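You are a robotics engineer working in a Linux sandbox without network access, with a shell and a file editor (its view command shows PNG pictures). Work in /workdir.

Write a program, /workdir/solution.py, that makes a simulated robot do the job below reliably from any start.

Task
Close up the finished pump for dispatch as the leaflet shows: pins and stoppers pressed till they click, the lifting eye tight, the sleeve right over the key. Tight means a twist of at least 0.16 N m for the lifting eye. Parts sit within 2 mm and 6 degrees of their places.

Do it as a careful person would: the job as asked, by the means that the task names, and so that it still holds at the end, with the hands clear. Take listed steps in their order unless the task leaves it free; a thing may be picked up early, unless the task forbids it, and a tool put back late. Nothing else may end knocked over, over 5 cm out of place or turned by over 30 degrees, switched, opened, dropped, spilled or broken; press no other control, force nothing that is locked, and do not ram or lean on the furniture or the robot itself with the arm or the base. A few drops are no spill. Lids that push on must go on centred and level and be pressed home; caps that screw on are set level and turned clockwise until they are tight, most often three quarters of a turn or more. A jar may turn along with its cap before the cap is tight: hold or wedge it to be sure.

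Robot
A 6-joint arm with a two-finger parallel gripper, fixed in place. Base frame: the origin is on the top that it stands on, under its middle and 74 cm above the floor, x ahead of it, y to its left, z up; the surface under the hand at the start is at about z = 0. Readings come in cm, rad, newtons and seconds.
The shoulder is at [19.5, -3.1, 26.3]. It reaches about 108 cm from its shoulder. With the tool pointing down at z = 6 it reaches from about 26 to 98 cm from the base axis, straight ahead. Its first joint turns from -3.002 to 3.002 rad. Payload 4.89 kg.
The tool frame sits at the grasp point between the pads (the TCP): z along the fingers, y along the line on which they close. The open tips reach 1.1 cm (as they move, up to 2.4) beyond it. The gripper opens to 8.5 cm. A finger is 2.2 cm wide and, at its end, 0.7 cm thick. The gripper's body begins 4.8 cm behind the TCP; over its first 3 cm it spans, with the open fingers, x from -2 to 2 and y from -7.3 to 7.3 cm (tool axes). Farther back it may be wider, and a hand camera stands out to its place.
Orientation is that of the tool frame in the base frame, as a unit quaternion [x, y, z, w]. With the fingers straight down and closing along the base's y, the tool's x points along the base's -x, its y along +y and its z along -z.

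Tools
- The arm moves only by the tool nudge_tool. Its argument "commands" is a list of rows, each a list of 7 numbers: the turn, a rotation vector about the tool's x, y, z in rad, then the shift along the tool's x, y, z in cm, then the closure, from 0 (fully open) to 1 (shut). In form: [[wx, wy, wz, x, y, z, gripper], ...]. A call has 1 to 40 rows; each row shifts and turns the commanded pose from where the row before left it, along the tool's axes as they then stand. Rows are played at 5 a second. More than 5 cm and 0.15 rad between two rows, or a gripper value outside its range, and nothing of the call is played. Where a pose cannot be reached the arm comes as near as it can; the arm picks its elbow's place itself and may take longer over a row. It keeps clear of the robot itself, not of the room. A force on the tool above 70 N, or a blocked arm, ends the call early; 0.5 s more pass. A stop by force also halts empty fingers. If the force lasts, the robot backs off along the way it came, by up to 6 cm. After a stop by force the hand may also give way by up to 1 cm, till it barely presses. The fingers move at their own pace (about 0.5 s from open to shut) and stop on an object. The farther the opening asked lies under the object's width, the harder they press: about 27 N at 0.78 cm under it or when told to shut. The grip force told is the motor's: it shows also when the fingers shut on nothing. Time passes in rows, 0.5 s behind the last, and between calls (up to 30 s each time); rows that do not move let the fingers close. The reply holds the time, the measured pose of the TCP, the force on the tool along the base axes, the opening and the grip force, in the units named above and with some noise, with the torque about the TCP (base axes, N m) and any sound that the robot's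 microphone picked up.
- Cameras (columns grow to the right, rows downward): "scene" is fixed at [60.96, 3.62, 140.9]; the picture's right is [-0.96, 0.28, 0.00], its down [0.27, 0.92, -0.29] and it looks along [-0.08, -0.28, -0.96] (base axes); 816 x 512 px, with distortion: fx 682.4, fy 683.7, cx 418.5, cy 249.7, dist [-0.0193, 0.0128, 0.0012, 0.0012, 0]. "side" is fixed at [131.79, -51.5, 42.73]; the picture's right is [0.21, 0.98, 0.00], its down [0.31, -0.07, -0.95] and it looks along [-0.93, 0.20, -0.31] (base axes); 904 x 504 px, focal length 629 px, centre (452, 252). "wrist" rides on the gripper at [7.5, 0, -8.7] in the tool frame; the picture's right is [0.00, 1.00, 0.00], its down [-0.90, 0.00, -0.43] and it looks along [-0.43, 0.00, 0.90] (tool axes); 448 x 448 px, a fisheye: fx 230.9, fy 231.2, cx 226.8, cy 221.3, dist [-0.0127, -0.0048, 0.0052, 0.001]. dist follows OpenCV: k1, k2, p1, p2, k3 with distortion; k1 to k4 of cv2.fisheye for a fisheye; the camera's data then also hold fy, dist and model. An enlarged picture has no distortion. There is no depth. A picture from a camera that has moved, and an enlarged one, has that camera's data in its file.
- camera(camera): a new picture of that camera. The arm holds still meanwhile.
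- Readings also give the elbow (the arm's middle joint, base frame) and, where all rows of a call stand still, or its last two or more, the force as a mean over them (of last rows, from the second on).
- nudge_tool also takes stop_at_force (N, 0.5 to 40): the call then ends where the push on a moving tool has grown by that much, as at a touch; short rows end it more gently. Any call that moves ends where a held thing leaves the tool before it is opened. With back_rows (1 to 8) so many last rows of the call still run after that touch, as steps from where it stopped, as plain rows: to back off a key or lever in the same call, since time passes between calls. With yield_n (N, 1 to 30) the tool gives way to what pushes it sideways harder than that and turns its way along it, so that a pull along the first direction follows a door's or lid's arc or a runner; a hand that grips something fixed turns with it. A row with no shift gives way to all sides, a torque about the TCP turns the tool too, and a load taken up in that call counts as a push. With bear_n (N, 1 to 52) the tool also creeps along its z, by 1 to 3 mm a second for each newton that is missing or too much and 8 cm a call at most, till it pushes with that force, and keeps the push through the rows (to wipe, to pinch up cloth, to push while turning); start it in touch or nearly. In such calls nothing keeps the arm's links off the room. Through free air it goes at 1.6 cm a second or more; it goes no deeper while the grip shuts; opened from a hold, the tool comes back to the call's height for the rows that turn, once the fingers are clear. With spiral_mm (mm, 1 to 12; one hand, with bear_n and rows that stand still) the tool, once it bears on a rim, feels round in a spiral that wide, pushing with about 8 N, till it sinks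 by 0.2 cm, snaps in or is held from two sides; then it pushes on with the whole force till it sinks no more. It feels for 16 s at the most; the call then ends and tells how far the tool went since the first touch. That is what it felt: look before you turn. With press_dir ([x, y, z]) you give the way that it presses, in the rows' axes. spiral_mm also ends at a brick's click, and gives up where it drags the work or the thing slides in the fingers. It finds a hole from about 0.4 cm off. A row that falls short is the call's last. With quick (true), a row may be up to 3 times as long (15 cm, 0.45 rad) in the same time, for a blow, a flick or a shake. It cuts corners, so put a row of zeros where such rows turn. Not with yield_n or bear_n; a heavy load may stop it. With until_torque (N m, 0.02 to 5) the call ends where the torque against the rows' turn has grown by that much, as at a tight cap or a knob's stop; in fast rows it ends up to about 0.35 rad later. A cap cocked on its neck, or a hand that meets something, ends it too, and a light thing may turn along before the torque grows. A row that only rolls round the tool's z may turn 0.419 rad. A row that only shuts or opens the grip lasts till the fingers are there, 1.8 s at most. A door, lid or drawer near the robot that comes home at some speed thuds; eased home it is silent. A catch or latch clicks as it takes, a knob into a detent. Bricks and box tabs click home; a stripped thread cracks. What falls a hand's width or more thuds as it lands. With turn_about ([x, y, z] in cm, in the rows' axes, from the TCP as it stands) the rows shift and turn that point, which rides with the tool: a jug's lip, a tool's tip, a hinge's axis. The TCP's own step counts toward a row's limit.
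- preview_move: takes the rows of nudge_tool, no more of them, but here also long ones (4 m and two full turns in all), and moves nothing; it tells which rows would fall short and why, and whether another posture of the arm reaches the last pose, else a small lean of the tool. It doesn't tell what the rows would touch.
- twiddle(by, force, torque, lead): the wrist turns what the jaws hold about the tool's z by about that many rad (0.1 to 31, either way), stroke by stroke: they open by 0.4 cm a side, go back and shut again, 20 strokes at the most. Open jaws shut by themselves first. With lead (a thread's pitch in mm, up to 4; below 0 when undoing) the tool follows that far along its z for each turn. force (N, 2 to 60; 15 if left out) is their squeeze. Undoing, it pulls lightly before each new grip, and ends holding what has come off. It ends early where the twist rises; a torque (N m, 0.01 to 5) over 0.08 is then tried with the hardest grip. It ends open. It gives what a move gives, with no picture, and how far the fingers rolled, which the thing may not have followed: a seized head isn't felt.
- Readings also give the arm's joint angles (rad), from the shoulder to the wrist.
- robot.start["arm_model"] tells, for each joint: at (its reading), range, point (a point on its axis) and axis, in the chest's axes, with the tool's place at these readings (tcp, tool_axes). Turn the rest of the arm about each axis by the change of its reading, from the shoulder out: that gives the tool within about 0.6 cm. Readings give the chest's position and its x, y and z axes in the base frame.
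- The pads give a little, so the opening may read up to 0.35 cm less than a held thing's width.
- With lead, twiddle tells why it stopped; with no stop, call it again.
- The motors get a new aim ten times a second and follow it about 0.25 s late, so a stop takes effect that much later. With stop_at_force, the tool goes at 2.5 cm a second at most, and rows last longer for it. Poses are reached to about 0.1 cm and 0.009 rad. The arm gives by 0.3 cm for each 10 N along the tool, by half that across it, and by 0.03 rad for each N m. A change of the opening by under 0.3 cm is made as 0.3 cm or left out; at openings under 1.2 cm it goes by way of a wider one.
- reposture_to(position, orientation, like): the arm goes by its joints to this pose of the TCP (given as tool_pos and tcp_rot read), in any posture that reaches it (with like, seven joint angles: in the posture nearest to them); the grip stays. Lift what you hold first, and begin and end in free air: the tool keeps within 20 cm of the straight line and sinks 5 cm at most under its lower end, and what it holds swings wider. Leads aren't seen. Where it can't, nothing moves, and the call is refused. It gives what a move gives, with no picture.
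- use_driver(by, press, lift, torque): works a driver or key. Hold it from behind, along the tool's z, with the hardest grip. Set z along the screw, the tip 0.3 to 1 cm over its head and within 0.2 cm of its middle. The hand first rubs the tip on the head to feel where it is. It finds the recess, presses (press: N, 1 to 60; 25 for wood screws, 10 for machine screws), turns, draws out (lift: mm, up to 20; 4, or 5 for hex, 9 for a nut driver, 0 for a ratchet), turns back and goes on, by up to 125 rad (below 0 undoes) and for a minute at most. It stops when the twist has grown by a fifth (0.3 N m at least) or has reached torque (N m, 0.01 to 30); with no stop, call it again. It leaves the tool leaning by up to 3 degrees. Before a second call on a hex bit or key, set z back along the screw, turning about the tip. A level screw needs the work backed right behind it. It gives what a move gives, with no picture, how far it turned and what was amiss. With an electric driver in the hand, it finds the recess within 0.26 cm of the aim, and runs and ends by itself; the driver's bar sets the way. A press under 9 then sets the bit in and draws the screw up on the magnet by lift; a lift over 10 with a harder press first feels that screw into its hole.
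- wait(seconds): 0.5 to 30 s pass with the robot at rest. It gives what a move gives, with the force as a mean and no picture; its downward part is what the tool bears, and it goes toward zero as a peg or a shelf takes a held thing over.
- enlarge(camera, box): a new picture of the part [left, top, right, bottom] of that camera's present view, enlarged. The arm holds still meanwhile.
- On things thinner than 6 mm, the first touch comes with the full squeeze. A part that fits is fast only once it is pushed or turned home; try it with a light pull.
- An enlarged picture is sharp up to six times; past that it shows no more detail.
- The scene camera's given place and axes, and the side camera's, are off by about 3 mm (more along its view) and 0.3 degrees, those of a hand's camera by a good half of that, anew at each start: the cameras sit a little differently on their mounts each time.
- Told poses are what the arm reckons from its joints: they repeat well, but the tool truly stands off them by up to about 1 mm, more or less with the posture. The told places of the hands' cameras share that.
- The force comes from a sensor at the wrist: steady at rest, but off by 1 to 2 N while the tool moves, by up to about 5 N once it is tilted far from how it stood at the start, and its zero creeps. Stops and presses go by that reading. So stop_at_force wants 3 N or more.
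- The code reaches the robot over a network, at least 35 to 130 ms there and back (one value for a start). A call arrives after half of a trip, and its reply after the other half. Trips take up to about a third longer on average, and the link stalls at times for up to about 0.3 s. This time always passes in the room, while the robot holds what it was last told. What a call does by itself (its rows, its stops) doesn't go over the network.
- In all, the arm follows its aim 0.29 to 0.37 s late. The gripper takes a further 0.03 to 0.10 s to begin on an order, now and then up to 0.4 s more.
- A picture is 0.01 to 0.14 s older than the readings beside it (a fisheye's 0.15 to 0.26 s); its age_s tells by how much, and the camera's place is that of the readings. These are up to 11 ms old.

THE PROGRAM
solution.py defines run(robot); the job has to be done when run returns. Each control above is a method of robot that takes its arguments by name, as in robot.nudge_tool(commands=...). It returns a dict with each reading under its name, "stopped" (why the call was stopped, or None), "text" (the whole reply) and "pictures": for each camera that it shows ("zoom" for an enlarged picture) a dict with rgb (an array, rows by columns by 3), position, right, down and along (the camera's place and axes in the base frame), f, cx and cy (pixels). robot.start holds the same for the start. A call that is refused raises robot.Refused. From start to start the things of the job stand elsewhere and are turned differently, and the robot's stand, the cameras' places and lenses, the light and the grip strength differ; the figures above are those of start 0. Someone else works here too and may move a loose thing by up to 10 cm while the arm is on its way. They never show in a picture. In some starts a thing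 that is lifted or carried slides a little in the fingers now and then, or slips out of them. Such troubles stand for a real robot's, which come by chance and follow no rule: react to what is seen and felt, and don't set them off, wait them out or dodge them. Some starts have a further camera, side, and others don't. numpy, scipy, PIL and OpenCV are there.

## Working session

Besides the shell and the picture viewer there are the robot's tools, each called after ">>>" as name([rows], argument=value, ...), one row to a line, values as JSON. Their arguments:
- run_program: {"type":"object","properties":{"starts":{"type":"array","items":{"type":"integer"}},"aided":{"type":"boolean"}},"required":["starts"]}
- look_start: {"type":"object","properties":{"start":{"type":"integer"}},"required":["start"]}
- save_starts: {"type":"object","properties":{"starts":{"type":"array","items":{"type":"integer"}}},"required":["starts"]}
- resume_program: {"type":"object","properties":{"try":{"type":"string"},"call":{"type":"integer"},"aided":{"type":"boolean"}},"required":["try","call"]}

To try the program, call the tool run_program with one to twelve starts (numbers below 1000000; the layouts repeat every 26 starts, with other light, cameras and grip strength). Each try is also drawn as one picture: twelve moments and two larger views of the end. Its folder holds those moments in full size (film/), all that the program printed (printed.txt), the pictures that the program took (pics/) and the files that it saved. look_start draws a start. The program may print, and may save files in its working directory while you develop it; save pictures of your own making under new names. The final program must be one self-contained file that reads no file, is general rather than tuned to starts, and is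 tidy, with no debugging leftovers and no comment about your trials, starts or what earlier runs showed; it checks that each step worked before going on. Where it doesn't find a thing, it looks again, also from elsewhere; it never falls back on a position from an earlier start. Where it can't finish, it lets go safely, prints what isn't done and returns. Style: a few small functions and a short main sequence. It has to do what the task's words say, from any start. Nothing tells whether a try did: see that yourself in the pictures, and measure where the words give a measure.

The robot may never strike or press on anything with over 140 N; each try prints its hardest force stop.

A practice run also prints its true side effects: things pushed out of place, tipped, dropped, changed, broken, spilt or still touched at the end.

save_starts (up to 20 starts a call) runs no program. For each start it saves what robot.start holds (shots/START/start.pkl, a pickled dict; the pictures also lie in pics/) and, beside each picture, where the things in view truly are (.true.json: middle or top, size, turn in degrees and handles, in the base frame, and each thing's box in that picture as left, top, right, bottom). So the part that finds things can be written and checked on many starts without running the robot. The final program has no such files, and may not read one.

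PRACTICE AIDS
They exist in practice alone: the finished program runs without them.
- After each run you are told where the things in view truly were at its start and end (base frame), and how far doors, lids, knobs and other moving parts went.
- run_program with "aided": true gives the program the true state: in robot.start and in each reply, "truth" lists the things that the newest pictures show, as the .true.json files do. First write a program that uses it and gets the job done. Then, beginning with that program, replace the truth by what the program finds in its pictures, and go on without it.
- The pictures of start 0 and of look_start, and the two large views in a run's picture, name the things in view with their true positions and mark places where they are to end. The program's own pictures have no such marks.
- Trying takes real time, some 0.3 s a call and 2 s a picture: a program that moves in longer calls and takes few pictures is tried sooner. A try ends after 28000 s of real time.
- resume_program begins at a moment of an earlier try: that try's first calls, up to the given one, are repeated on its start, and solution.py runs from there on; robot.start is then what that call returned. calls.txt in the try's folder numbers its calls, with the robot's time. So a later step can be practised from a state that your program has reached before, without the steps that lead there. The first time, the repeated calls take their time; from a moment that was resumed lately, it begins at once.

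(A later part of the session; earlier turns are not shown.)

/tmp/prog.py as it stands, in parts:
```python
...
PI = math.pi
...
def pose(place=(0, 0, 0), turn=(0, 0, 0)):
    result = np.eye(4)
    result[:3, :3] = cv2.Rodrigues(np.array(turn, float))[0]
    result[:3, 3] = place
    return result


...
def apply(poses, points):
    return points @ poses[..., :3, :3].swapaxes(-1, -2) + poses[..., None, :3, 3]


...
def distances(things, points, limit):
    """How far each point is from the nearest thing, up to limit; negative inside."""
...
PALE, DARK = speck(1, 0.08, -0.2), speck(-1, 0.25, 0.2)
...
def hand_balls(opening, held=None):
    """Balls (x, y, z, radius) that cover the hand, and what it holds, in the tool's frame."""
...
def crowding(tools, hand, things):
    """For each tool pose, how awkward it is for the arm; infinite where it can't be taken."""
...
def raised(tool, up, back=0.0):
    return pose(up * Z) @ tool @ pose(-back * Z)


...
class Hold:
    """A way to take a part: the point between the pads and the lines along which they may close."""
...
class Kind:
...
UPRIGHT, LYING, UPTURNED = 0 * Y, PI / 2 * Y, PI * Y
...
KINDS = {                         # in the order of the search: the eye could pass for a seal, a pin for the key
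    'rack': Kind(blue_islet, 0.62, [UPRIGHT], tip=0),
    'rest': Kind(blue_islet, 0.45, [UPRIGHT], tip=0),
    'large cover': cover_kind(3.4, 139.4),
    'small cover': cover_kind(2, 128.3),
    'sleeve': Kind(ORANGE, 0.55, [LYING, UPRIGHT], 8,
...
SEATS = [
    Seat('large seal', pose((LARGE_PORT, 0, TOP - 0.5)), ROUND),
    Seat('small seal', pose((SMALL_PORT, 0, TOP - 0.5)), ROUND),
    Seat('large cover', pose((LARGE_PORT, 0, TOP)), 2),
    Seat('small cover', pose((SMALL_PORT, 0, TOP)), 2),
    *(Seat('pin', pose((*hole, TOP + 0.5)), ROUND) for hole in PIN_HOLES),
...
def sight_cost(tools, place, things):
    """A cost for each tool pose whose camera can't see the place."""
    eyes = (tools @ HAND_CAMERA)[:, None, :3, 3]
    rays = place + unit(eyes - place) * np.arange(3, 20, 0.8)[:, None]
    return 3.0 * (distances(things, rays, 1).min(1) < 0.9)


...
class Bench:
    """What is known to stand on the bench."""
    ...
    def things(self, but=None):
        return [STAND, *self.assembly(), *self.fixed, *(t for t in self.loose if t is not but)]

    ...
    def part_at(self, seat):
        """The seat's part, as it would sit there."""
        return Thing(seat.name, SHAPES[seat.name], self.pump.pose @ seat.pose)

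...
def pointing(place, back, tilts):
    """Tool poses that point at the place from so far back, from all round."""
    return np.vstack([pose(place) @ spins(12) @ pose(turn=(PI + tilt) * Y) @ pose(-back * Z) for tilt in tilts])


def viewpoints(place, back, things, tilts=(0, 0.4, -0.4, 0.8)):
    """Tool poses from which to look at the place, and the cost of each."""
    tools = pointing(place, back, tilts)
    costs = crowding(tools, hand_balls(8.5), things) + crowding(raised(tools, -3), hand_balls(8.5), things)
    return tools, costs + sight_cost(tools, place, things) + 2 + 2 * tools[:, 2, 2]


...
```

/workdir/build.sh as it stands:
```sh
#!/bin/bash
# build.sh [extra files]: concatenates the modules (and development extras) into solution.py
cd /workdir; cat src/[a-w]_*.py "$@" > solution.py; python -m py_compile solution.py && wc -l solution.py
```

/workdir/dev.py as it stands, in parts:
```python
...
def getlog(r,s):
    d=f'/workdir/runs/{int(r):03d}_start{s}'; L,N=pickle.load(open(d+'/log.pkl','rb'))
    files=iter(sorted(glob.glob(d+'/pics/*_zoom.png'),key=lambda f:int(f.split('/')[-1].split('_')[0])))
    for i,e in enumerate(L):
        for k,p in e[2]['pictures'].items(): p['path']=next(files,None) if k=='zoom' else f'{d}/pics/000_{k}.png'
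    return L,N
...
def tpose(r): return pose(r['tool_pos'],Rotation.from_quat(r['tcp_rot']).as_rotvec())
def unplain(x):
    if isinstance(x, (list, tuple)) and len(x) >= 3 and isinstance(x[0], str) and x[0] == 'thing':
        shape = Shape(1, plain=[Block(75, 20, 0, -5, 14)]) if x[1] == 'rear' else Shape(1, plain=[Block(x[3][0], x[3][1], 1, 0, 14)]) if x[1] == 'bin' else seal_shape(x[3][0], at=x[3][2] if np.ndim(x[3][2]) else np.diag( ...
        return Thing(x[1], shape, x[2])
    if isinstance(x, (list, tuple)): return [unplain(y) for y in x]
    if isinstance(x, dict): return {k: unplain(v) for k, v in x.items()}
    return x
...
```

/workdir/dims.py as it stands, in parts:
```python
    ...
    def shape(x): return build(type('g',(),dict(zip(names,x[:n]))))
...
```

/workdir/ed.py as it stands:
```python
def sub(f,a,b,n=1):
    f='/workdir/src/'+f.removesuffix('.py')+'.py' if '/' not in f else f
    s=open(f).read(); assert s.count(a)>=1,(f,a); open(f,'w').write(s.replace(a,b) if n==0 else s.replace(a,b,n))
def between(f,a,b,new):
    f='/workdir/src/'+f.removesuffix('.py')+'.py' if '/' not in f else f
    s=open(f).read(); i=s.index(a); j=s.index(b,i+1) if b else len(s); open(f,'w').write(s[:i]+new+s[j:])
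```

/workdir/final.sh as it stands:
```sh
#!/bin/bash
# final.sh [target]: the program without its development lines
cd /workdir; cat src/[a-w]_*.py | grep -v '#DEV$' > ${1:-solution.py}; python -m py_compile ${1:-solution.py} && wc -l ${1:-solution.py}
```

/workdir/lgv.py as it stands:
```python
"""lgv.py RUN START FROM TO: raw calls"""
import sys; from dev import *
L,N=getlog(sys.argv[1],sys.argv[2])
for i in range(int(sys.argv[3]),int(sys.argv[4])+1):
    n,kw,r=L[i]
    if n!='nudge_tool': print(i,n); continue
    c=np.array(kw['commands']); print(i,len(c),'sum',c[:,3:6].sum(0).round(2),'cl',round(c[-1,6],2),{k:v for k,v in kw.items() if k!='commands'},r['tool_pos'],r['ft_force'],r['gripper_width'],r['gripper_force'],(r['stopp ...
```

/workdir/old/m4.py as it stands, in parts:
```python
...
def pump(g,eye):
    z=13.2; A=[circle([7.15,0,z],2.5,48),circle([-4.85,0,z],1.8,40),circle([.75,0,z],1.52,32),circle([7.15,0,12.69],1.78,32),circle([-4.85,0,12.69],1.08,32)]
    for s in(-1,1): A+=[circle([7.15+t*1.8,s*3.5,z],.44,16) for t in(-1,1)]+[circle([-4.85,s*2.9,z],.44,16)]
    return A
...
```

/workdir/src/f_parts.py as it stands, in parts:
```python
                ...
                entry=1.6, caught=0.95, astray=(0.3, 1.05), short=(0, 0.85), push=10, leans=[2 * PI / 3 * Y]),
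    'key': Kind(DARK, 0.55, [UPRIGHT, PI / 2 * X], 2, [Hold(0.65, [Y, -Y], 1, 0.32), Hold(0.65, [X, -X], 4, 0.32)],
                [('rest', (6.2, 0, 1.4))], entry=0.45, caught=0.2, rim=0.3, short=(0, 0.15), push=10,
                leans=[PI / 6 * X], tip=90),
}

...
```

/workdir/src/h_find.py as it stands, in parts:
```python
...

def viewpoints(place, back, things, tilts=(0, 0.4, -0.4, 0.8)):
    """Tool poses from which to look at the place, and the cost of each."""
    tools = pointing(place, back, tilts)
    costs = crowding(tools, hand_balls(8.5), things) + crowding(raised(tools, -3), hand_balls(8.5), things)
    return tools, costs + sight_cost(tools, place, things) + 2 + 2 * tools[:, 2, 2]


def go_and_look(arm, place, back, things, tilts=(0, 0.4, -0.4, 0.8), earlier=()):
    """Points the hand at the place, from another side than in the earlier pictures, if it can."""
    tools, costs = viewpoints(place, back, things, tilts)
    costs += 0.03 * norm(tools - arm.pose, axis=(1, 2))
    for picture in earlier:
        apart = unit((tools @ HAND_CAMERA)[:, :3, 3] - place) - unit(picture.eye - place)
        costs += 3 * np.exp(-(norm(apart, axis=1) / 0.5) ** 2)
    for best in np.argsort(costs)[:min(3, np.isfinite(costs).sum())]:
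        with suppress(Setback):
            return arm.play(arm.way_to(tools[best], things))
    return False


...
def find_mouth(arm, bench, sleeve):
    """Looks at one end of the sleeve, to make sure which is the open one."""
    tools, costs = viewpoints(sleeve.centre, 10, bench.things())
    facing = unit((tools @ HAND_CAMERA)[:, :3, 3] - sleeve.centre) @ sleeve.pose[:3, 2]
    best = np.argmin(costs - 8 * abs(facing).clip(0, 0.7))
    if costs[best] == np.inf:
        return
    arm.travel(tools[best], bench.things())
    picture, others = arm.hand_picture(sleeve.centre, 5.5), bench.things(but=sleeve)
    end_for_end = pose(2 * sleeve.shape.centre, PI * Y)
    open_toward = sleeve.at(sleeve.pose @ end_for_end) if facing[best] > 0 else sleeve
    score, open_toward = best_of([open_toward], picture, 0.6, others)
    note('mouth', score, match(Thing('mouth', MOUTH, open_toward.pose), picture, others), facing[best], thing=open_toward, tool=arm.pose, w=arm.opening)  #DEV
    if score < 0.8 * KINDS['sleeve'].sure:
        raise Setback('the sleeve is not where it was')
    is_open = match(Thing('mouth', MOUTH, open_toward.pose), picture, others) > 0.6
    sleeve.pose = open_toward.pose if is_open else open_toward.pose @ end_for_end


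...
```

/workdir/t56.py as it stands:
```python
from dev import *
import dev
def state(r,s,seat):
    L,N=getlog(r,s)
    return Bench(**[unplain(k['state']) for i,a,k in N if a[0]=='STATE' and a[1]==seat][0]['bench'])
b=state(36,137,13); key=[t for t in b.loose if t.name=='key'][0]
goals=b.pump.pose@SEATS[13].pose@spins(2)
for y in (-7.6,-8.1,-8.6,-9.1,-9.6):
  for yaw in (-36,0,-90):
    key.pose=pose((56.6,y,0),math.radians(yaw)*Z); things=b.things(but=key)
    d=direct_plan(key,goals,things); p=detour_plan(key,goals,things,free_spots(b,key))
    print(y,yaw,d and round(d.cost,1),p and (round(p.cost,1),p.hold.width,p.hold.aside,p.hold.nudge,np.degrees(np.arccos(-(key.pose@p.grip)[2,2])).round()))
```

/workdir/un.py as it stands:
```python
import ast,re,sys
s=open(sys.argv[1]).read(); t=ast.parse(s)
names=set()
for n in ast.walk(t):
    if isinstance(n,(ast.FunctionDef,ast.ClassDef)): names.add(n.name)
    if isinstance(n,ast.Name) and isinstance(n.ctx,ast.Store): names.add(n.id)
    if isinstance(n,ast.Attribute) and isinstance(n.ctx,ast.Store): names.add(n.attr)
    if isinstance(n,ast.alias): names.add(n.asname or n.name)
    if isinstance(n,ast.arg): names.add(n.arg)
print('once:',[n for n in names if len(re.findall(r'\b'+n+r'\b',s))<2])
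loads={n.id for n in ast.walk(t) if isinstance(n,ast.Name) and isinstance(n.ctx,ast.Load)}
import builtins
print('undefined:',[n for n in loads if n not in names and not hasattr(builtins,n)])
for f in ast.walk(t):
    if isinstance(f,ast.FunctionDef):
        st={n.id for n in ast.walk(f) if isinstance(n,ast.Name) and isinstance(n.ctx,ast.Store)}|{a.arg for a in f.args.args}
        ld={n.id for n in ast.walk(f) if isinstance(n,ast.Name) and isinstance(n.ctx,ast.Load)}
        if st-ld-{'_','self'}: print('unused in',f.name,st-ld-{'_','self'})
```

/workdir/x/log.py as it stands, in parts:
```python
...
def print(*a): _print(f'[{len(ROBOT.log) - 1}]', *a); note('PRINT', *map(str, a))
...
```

```bash
cd /workdir && export OPENBLAS_NUM_THREADS=1 && python - <<'E'
from ed import *
sub('f_parts',"""    'key': Kind(DARK, 0.55, [UPRIGHT, PI / 2 * X], 2, [Hold(0.65, [Y, -Y], 1, 0.32), Hold(0.65, [X, -X], 4, 0.32)],
""","""    'key': Kind(DARK, 0.55, [UPRIGHT, PI / 2 * X], 2,
                [Hold(0.65, [Y, -Y], 1, 0.32), Hold(0.65, [X, -X], 4, 0.32),
                 Hold(0.65, [Y, -Y], 1, 0.5, risk=3, firm=False, aside=-1.4)],
""")
sub('h_find',"""def viewpoints(place, back, things, tilts=(0, 0.4, -0.4, 0.8)):
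    \"\"\"Tool poses from which to look at the place, and the cost of each.\"\"\"
    tools = pointing(place, back, tilts)
    costs = crowding(tools, hand_balls(8.5), things) + crowding(raised(tools, -3), hand_balls(8.5), things)
""","""def viewpoints(arm, place, back, things, tilts=(0, 0.4, -0.4, 0.8)):
    \"\"\"Tool poses from which to look at the place, and the cost of each.\"\"\"
    tools, hand = pointing(place, back, tilts), hand_balls(arm.opening)
    costs = crowding(tools, hand, things) + crowding(raised(tools, -3), hand, things)
""")
sub('h_find',"tools, costs = viewpoints(place, back, things, tilts)","tools, costs = viewpoints(arm, place, back, things, tilts)")
sub('h_find',"viewpoints(sleeve.centre, 10, bench.things())","viewpoints(arm, sleeve.centre, 10, bench.things())")
E
sed -i 's/for yaw in (-36,0,-90)/for yaw in (-20,-36,-60,-90)/' t56.py; python t56.py
```

```text
-7.6 -20 None None
-7.6 -36 None None
-7.6 -60 None None
-7.6 -90 None (np.float64(12.7), 1, -1.4, 0, np.float64(53.0))
-8.1 -20 None None
-8.1 -36 None None
-8.1 -60 None (np.float64(15.8), 1, -1.4, -0.7, np.float64(60.0))
-8.1 -90 None (np.float64(5.9), 1, -1.4, 0, np.float64(45.0))
-8.6 -20 None None
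-8.6 -36 None None
-8.6 -60 None (np.float64(7.1), 1, -1.4, -0.7, np.float64(60.0))
-8.6 -90 None (np.float64(5.3), 1, -1.4, 0, np.float64(45.0))
-9.1 -20 None None
-9.1 -36 None None
-9.1 -60 None (np.float64(5.9), 1, -1.4, 0, np.float64(53.0))
-9.1 -90 None (np.float64(4.8), 1, -1.4, 0, np.float64(38.0))
-9.6 -20 None (np.float64(17.2), 4, 0.0, 0.7, np.float64(53.0))
-9.6 -36 None None
-9.6 -60 None (np.float64(5.5), 1, -1.4, 0, np.float64(53.0))
-9.6 -90 None (np.float64(9.3), 1, -1.4, 0.0, np.float64(30.0))
```

```bash
cd /workdir && export OPENBLAS_NUM_THREADS=1 && python - <<'E'
from ed import *
sub('h_find',"""    costs = crowding(tools, hand, things) + crowding(raised(tools, -3), hand, things)
""","""    hand[:, 3] = hand[:, 3].clip(0.6)                 # not even a fingertip may brush anything here
    costs = crowding(tools, hand, things) + crowding(raised(tools, -3), hand_balls(8.5), things)
""")
E
cat > t57.py <<'E'
from dev import *
class A: pass
def old(place,back,things,tilts=(0,0.4,-0.4,0.8)):
    tools=pointing(place,back,tilts)
    costs=crowding(tools,hand_balls(8.5),things)+crowding(raised(tools,-3),hand_balls(8.5),things)
    return tools,costs+sight_cost(tools,place,things)+2+2*tools[:,2,2]
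for s in range(128,140):
    L,N=getlog(36,s); worst=0; out=[]
    for i,a,k in N:
        if a[0]!='STATE': continue
        b=Bench(**unplain(k['state'])['bench']); seat=SEATS[a[1]]; home=b.part_at(seat); arm=A()
        arm.opening=0 if seat.name in('pin','stopper') else 5.2 if seat.name=='eye' else KINDS[seat.name].holds[0].wide
        things=[*b.things(),home]
        _,c0=old(home.centre,6+home.shape.radius,things); _,c1=viewpoints(arm,home.centre,6+home.shape.radius,things)
        good=c0<c0.min()+2
        out.append((np.isfinite(c0).sum()-np.isfinite(c1).sum(), round(float(np.abs(c1-c0)[good].max()),1)))
    print(s,[(int(a),b) for a,b in out])
b=Bench(**unplain([k for i,a,k in getlog(36,137)[1] if a[0]=='STATE' and a[1]==13][0]['state'])['bench']); arm.opening=0
t,c=viewpoints(arm,b.pump.pose[:3,3],18,b.things(),(0,0.4,0.8)); print(c.reshape(3,12).round(1))
E
python t57.py
```

```text
128 [(0, 0.1), (0, 0.1), (0, 0.1), (0, 0.1), (0, 1.2), (0, 1.4), (0, 1.4), (0, 1.4), (0, 0.1), (0, 0.9), (0, 0.1), (0, 0.1), (0, 0.0), (0, 0.0), (0, 3.1)]
129 [(0, 0.1), (0, 0.1), (0, 0.1), (0, 0.1), (0, 1.4), (0, 1.6), (0, 1.6), (0, 1.6), (0, 0.1), (0, 0.9), (0, 0.2), (0, 0.1), (0, 0.0), (0, 0.1), (0, 3.0)]
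130 [(0, 0.0), (0, 0.0), (0, 0.0), (0, 0.0), (0, 1.6), (0, 1.5), (0, 1.5), (0, 0.3), (0, 0.9), (0, 0.8), (0, 0.1), (0, 0.2), (0, 0.0), (0, 0.0), (0, 0.0)]
131 [(0, 0.1), (0, 0.0), (0, 0.0), (0, 0.0), (0, 0.4), (0, 1.8), (0, 1.7), (0, 1.8), (0, 0.3), (0, 1.2), (0, 0.3), (0, 0.3), (0, 0.0), (0, 1.6), (0, 0.5)]
132 [(0, 0.1), (0, 0.0), (0, 0.1), (0, 0.1), (0, 1.8), (0, 1.8), (0, 1.8), (0, 0.9), (0, 1.1), (0, 1.1), (0, 0.3), (0, 0.1), (0, 0.0), (0, 1.6), (0, 0.5)]
133 [(0, 0.1), (0, 0.0), (0, 0.1), (0, 0.0), (0, 0.4), (0, 1.8), (0, 1.8), (0, 1.9), (0, 0.3), (0, 1.2), (0, 0.3), (0, 0.3), (0, 0.0), (0, 1.6), (0, 0.5)]
134 [(0, 0.0), (0, 0.0), (0, 0.0), (0, 0.0), (0, 1.6), (0, 1.5), (0, 1.5), (0, 0.3), (0, 0.9), (0, 0.8), (0, 0.1), (0, 0.2), (0, 0.0), (0, 0.0), (0, 3.0)]
135 [(0, 0.1), (0, 0.1), (0, 0.1), (0, 0.1), (0, 0.7), (0, 1.8), (0, 1.8), (0, 1.8), (0, 1.1), (0, 1.2), (0, 0.0), (0, 0.3), (0, 0.0), (0, 1.6), (0, 0.5)]
136 [(0, 0.0), (0, 0.0), (0, 0.0), (0, 0.0), (0, 0.7), (0, 1.8), (0, 1.8), (0, 1.8), (0, 1.1), (0, 1.2), (0, 0.0), (0, 0.3), (0, 0.0), (0, 1.6), (0, 0.5)]
137 [(0, 0.1), (0, 0.1), (0, 0.1), (0, 0.1), (0, 0.7), (0, 1.7), (0, 1.7), (0, 1.7), (0, 1.1), (0, 1.2), (0, 0.3), (0, 0.3), (0, 0.0), (0, 1.6)]
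138 [(0, 0.0), (0, 0.0), (0, 0.0), (0, 0.0), (0, 0.2), (0, 2.3), (0, 2.4), (0, 2.3), (0, 0.9), (0, 0.9), (0, 0.0), (0, 0.0), (0, 0.0), (0, 0.1), (0, 3.0)]
139 [(0, 0.0), (0, 0.0), (0, 0.0), (0, 0.0), (0, 0.7), (0, 1.7), (0, 1.7), (0, 1.7), (0, 1.1), (0, 1.1), (0, 0.0), (0, 0.3), (0, 0.0), (0, 1.6), (0, 0.5)]
[[inf inf inf inf inf inf inf inf inf inf inf inf]
 [inf inf inf 3.4 inf inf inf inf inf 3.3 inf inf]
 [inf inf 6.1 7.6 4.5 inf inf 7.9 3.9 3.8 3.8 inf]]/workdir/t57.py:16: RuntimeWarning: invalid value encountered in subtract
  out.append((np.isfinite(c0).sum()-np.isfinite(c1).sum(), round(float(np.abs(c1-c0)[good].max()),1)))
```

```bash
cd /workdir && export OPENBLAS_NUM_THREADS=1 && python - <<'E'
from ed import *
between('h_find',"    tools, hand = pointing(place, back, tilts), hand_balls(arm.opening)","    return tools, costs + sight_cost","""    tools = pointing(place, back, tilts)
    costs = crowding(tools, hand_balls(8.5), things) + crowding(raised(tools, -3), hand_balls(8.5), things)
    costs[distances(things, apply(tools, hand_balls(arm.opening)[:, :3]), 1).min(1) < 1] = np.inf
""")
E
python t57.py 2>/dev/null | tail -7; grep -n "def viewpoints" -A8 src/h_find.py
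```

```text
136 [(0, 0.0), (0, 0.0), (0, 0.0), (0, 0.0), (1, 0.0), (1, inf), (1, inf), (1, inf), (0, 0.0), (0, 0.0), (0, 0.0), (0, 0.0), (0, 0.0), (1, inf), (0, 0.0)]
137 [(0, 0.0), (0, 0.0), (0, 0.0), (0, 0.0), (1, 0.0), (1, inf), (1, inf), (1, inf), (0, 0.0), (0, 0.0), (0, 0.0), (0, 0.0), (0, 0.0), (1, inf)]
138 [(0, 0.0), (0, 0.0), (0, 0.0), (0, 0.0), (2, 0.0), (2, inf), (2, inf), (1, inf), (0, 0.0), (0, 0.0), (0, 0.0), (0, 0.0), (0, 0.0), (0, 0.0), (2, inf)]
139 [(0, 0.0), (0, 0.0), (0, 0.0), (0, 0.0), (1, 0.0), (1, inf), (1, inf), (1, inf), (0, 0.0), (0, 0.0), (0, 0.0), (0, 0.0), (0, 0.0), (1, inf), (0, 0.0)]
[[inf inf inf inf inf inf inf inf inf inf inf inf]
 [inf inf inf 3.4 inf inf inf inf inf 3.3 inf inf]
 [inf inf 6.1 7.6 4.5 inf inf 7.  3.9 3.8 3.8 inf]]
92:def viewpoints(arm, place, back, things, tilts=(0, 0.4, -0.4, 0.8)):
93-    """Tool poses from which to look at the place, and the cost of each."""
94-    tools = pointing(place, back, tilts)
95-    costs = crowding(tools, hand_balls(8.5), things) + crowding(raised(tools, -3), hand_balls(8.5), things)
96-    costs[distances(things, apply(tools, hand_balls(arm.opening)[:, :3]), 1).min(1) < 1] = np.inf
97-    return tools, costs + sight_cost(tools, place, things) + 2 + 2 * tools[:, 2, 2]
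98-
99-
100-def go_and_look(arm, place, back, things, tilts=(0, 0.4, -0.4, 0.8), earlier=()):
```

```bash
cd /workdir && export OPENBLAS_NUM_THREADS=1 && cat > t58.py <<'E'
"""unexpected contact forces at the end of plain moves, over runs"""
from dev import *
for d in sorted(glob.glob('runs/03[456]_start*')):
    r,s=d.split('/')[1].split('_start'); L,N=getlog(r,s); out=[]
    for i,e in enumerate(L):
        if e[0]=='nudge_tool' and len(e[1])==1 and len(e[1]['commands'])>1 and norm(e[2]['ft_force'])>9:
            last=[a for j,a,k in N if j<=i][-1:]
            out.append((i,round(norm(e[2]['ft_force'])),len(e[1]['commands']),last and str(last[0][0])))
    if out: print(r,s,out)
E
python t58.py
```

```text
035 105 [(316, 10, 2, 'hover')]
035 106 [(422, 38, 7, 'leads'), (424, 24, 20, 'leads'), (425, 21, 34, 'leads'), (923, 12, 30, 'locate'), (926, 11, 8, 'leads'), (928, 31, 23, 'leads'), (930, 22, 23, 'locate'), (932, 37, 27, 'locate')]
035 107 [(589, 49, 24, 'locate'), (598, 37, 9, 'locate')]
035 108 [(335, 12, 7, 'locate'), (336, 12, 9, 'locate'), (338, 11, 23, 'locate'), (339, 11, 23, 'HEARD'), (340, 24, 15, 'HEARD'), (723, 57, 7, 'leads')]
036 137 [(550, 34, 16, 'locate'), (576, 18, 27, 'locate'), (958, 53, 18, 'locate')]
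```

```bash
cd /workdir && export OPENBLAS_NUM_THREADS=1 && python lgv.py 36 137 574 580 | cut -c1-150; python - <<'E'
from dev import *
L,N=getlog(36,137)
b=Bench(**unplain([k for i,a,k in N if a[0]=='STATE' and a[1]==13][0]['state'])['bench'])
T=tpose(L[576][2]); print(inv(b.pump.pose)@T); h=hand_balls(0); d=distances(b.things(),apply(T,h[:,:3]),5)-h[:,3]; print(d.min(),h[d.argmin()])
print([(a) for i,a,k in N if 570<i<582 and a[0] in ('locate','leads')])
E
```

```text
574 27 sum [-2.19  3.74  3.3 ] cl 0.99 {} [61.1, -11.53, 8.94] [-4.0, -7.2, -0.1] 0.0 27.9 
575 enlarge
576 27 sum [0.05 0.14 0.21] cl 0.99 {} [60.88, -11.54, 8.94] [-7.5, -15.6, 3.5] 0.0 28.0 
577 enlarge
578 9 sum [  0.78 -14.77  -2.38] cl 0.99 {} [46.55, -14.97, 12.27] [-0.5, 0.9, 0.7] 0.0 26.6 
579 enlarge
580 11 sum [10.71  3.77  0.25] cl 0.99 {} [42.31, -5.2, 17.0] [-0.2, 0.5, 0.1] 0.0 27.5 
[[ 0.006  1.     0.001  5.856]
 [ 0.923 -0.006  0.386 -7.048]
 [ 0.386 -0.001 -0.923  8.961]
 [ 0.     0.     0.     1.   ]]
-0.10530857475575317 [ 1.1   -0.7    2.401  0.   ]
[('locate', 'key', np.float64(0.2781418824265581), array([ 59.293, -17.121,   0.447]), array([0., 0., 1.])), ('locate', 'key', np.float64(0.2781418824265581), array([ 59.293, -17.121,   0.447]), array([0., 0., 1.])), ('locate', 'key', np.float64(0.02942861098949866), array([59.088, -8.199,  0.449]), array([0., 0., 1.])), ('locate', 'key', np.float64(0.02942861098949866), array([59.088, -8.199,  0.449]), array([0., 0., 1.])), ('leads', 'key', array([40.016, -4.527, -0.029]), 39, [(np.float64(0.48), np.float64(42.0), np.float64(-5.0), np.float64(8.0))])]
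```

```bash
cd /workdir && export OPENBLAS_NUM_THREADS=1 && ./final.sh /tmp/final.py && awk 'length>120' /tmp/final.py; python un.py /tmp/final.py; ./build.sh x/log.py
```

```text
1930 /tmp/final.py
once: []
undefined: ['trouble']
unused in detailed {'scale'}
unused in cue {'scale'}
2024 solution.py
```

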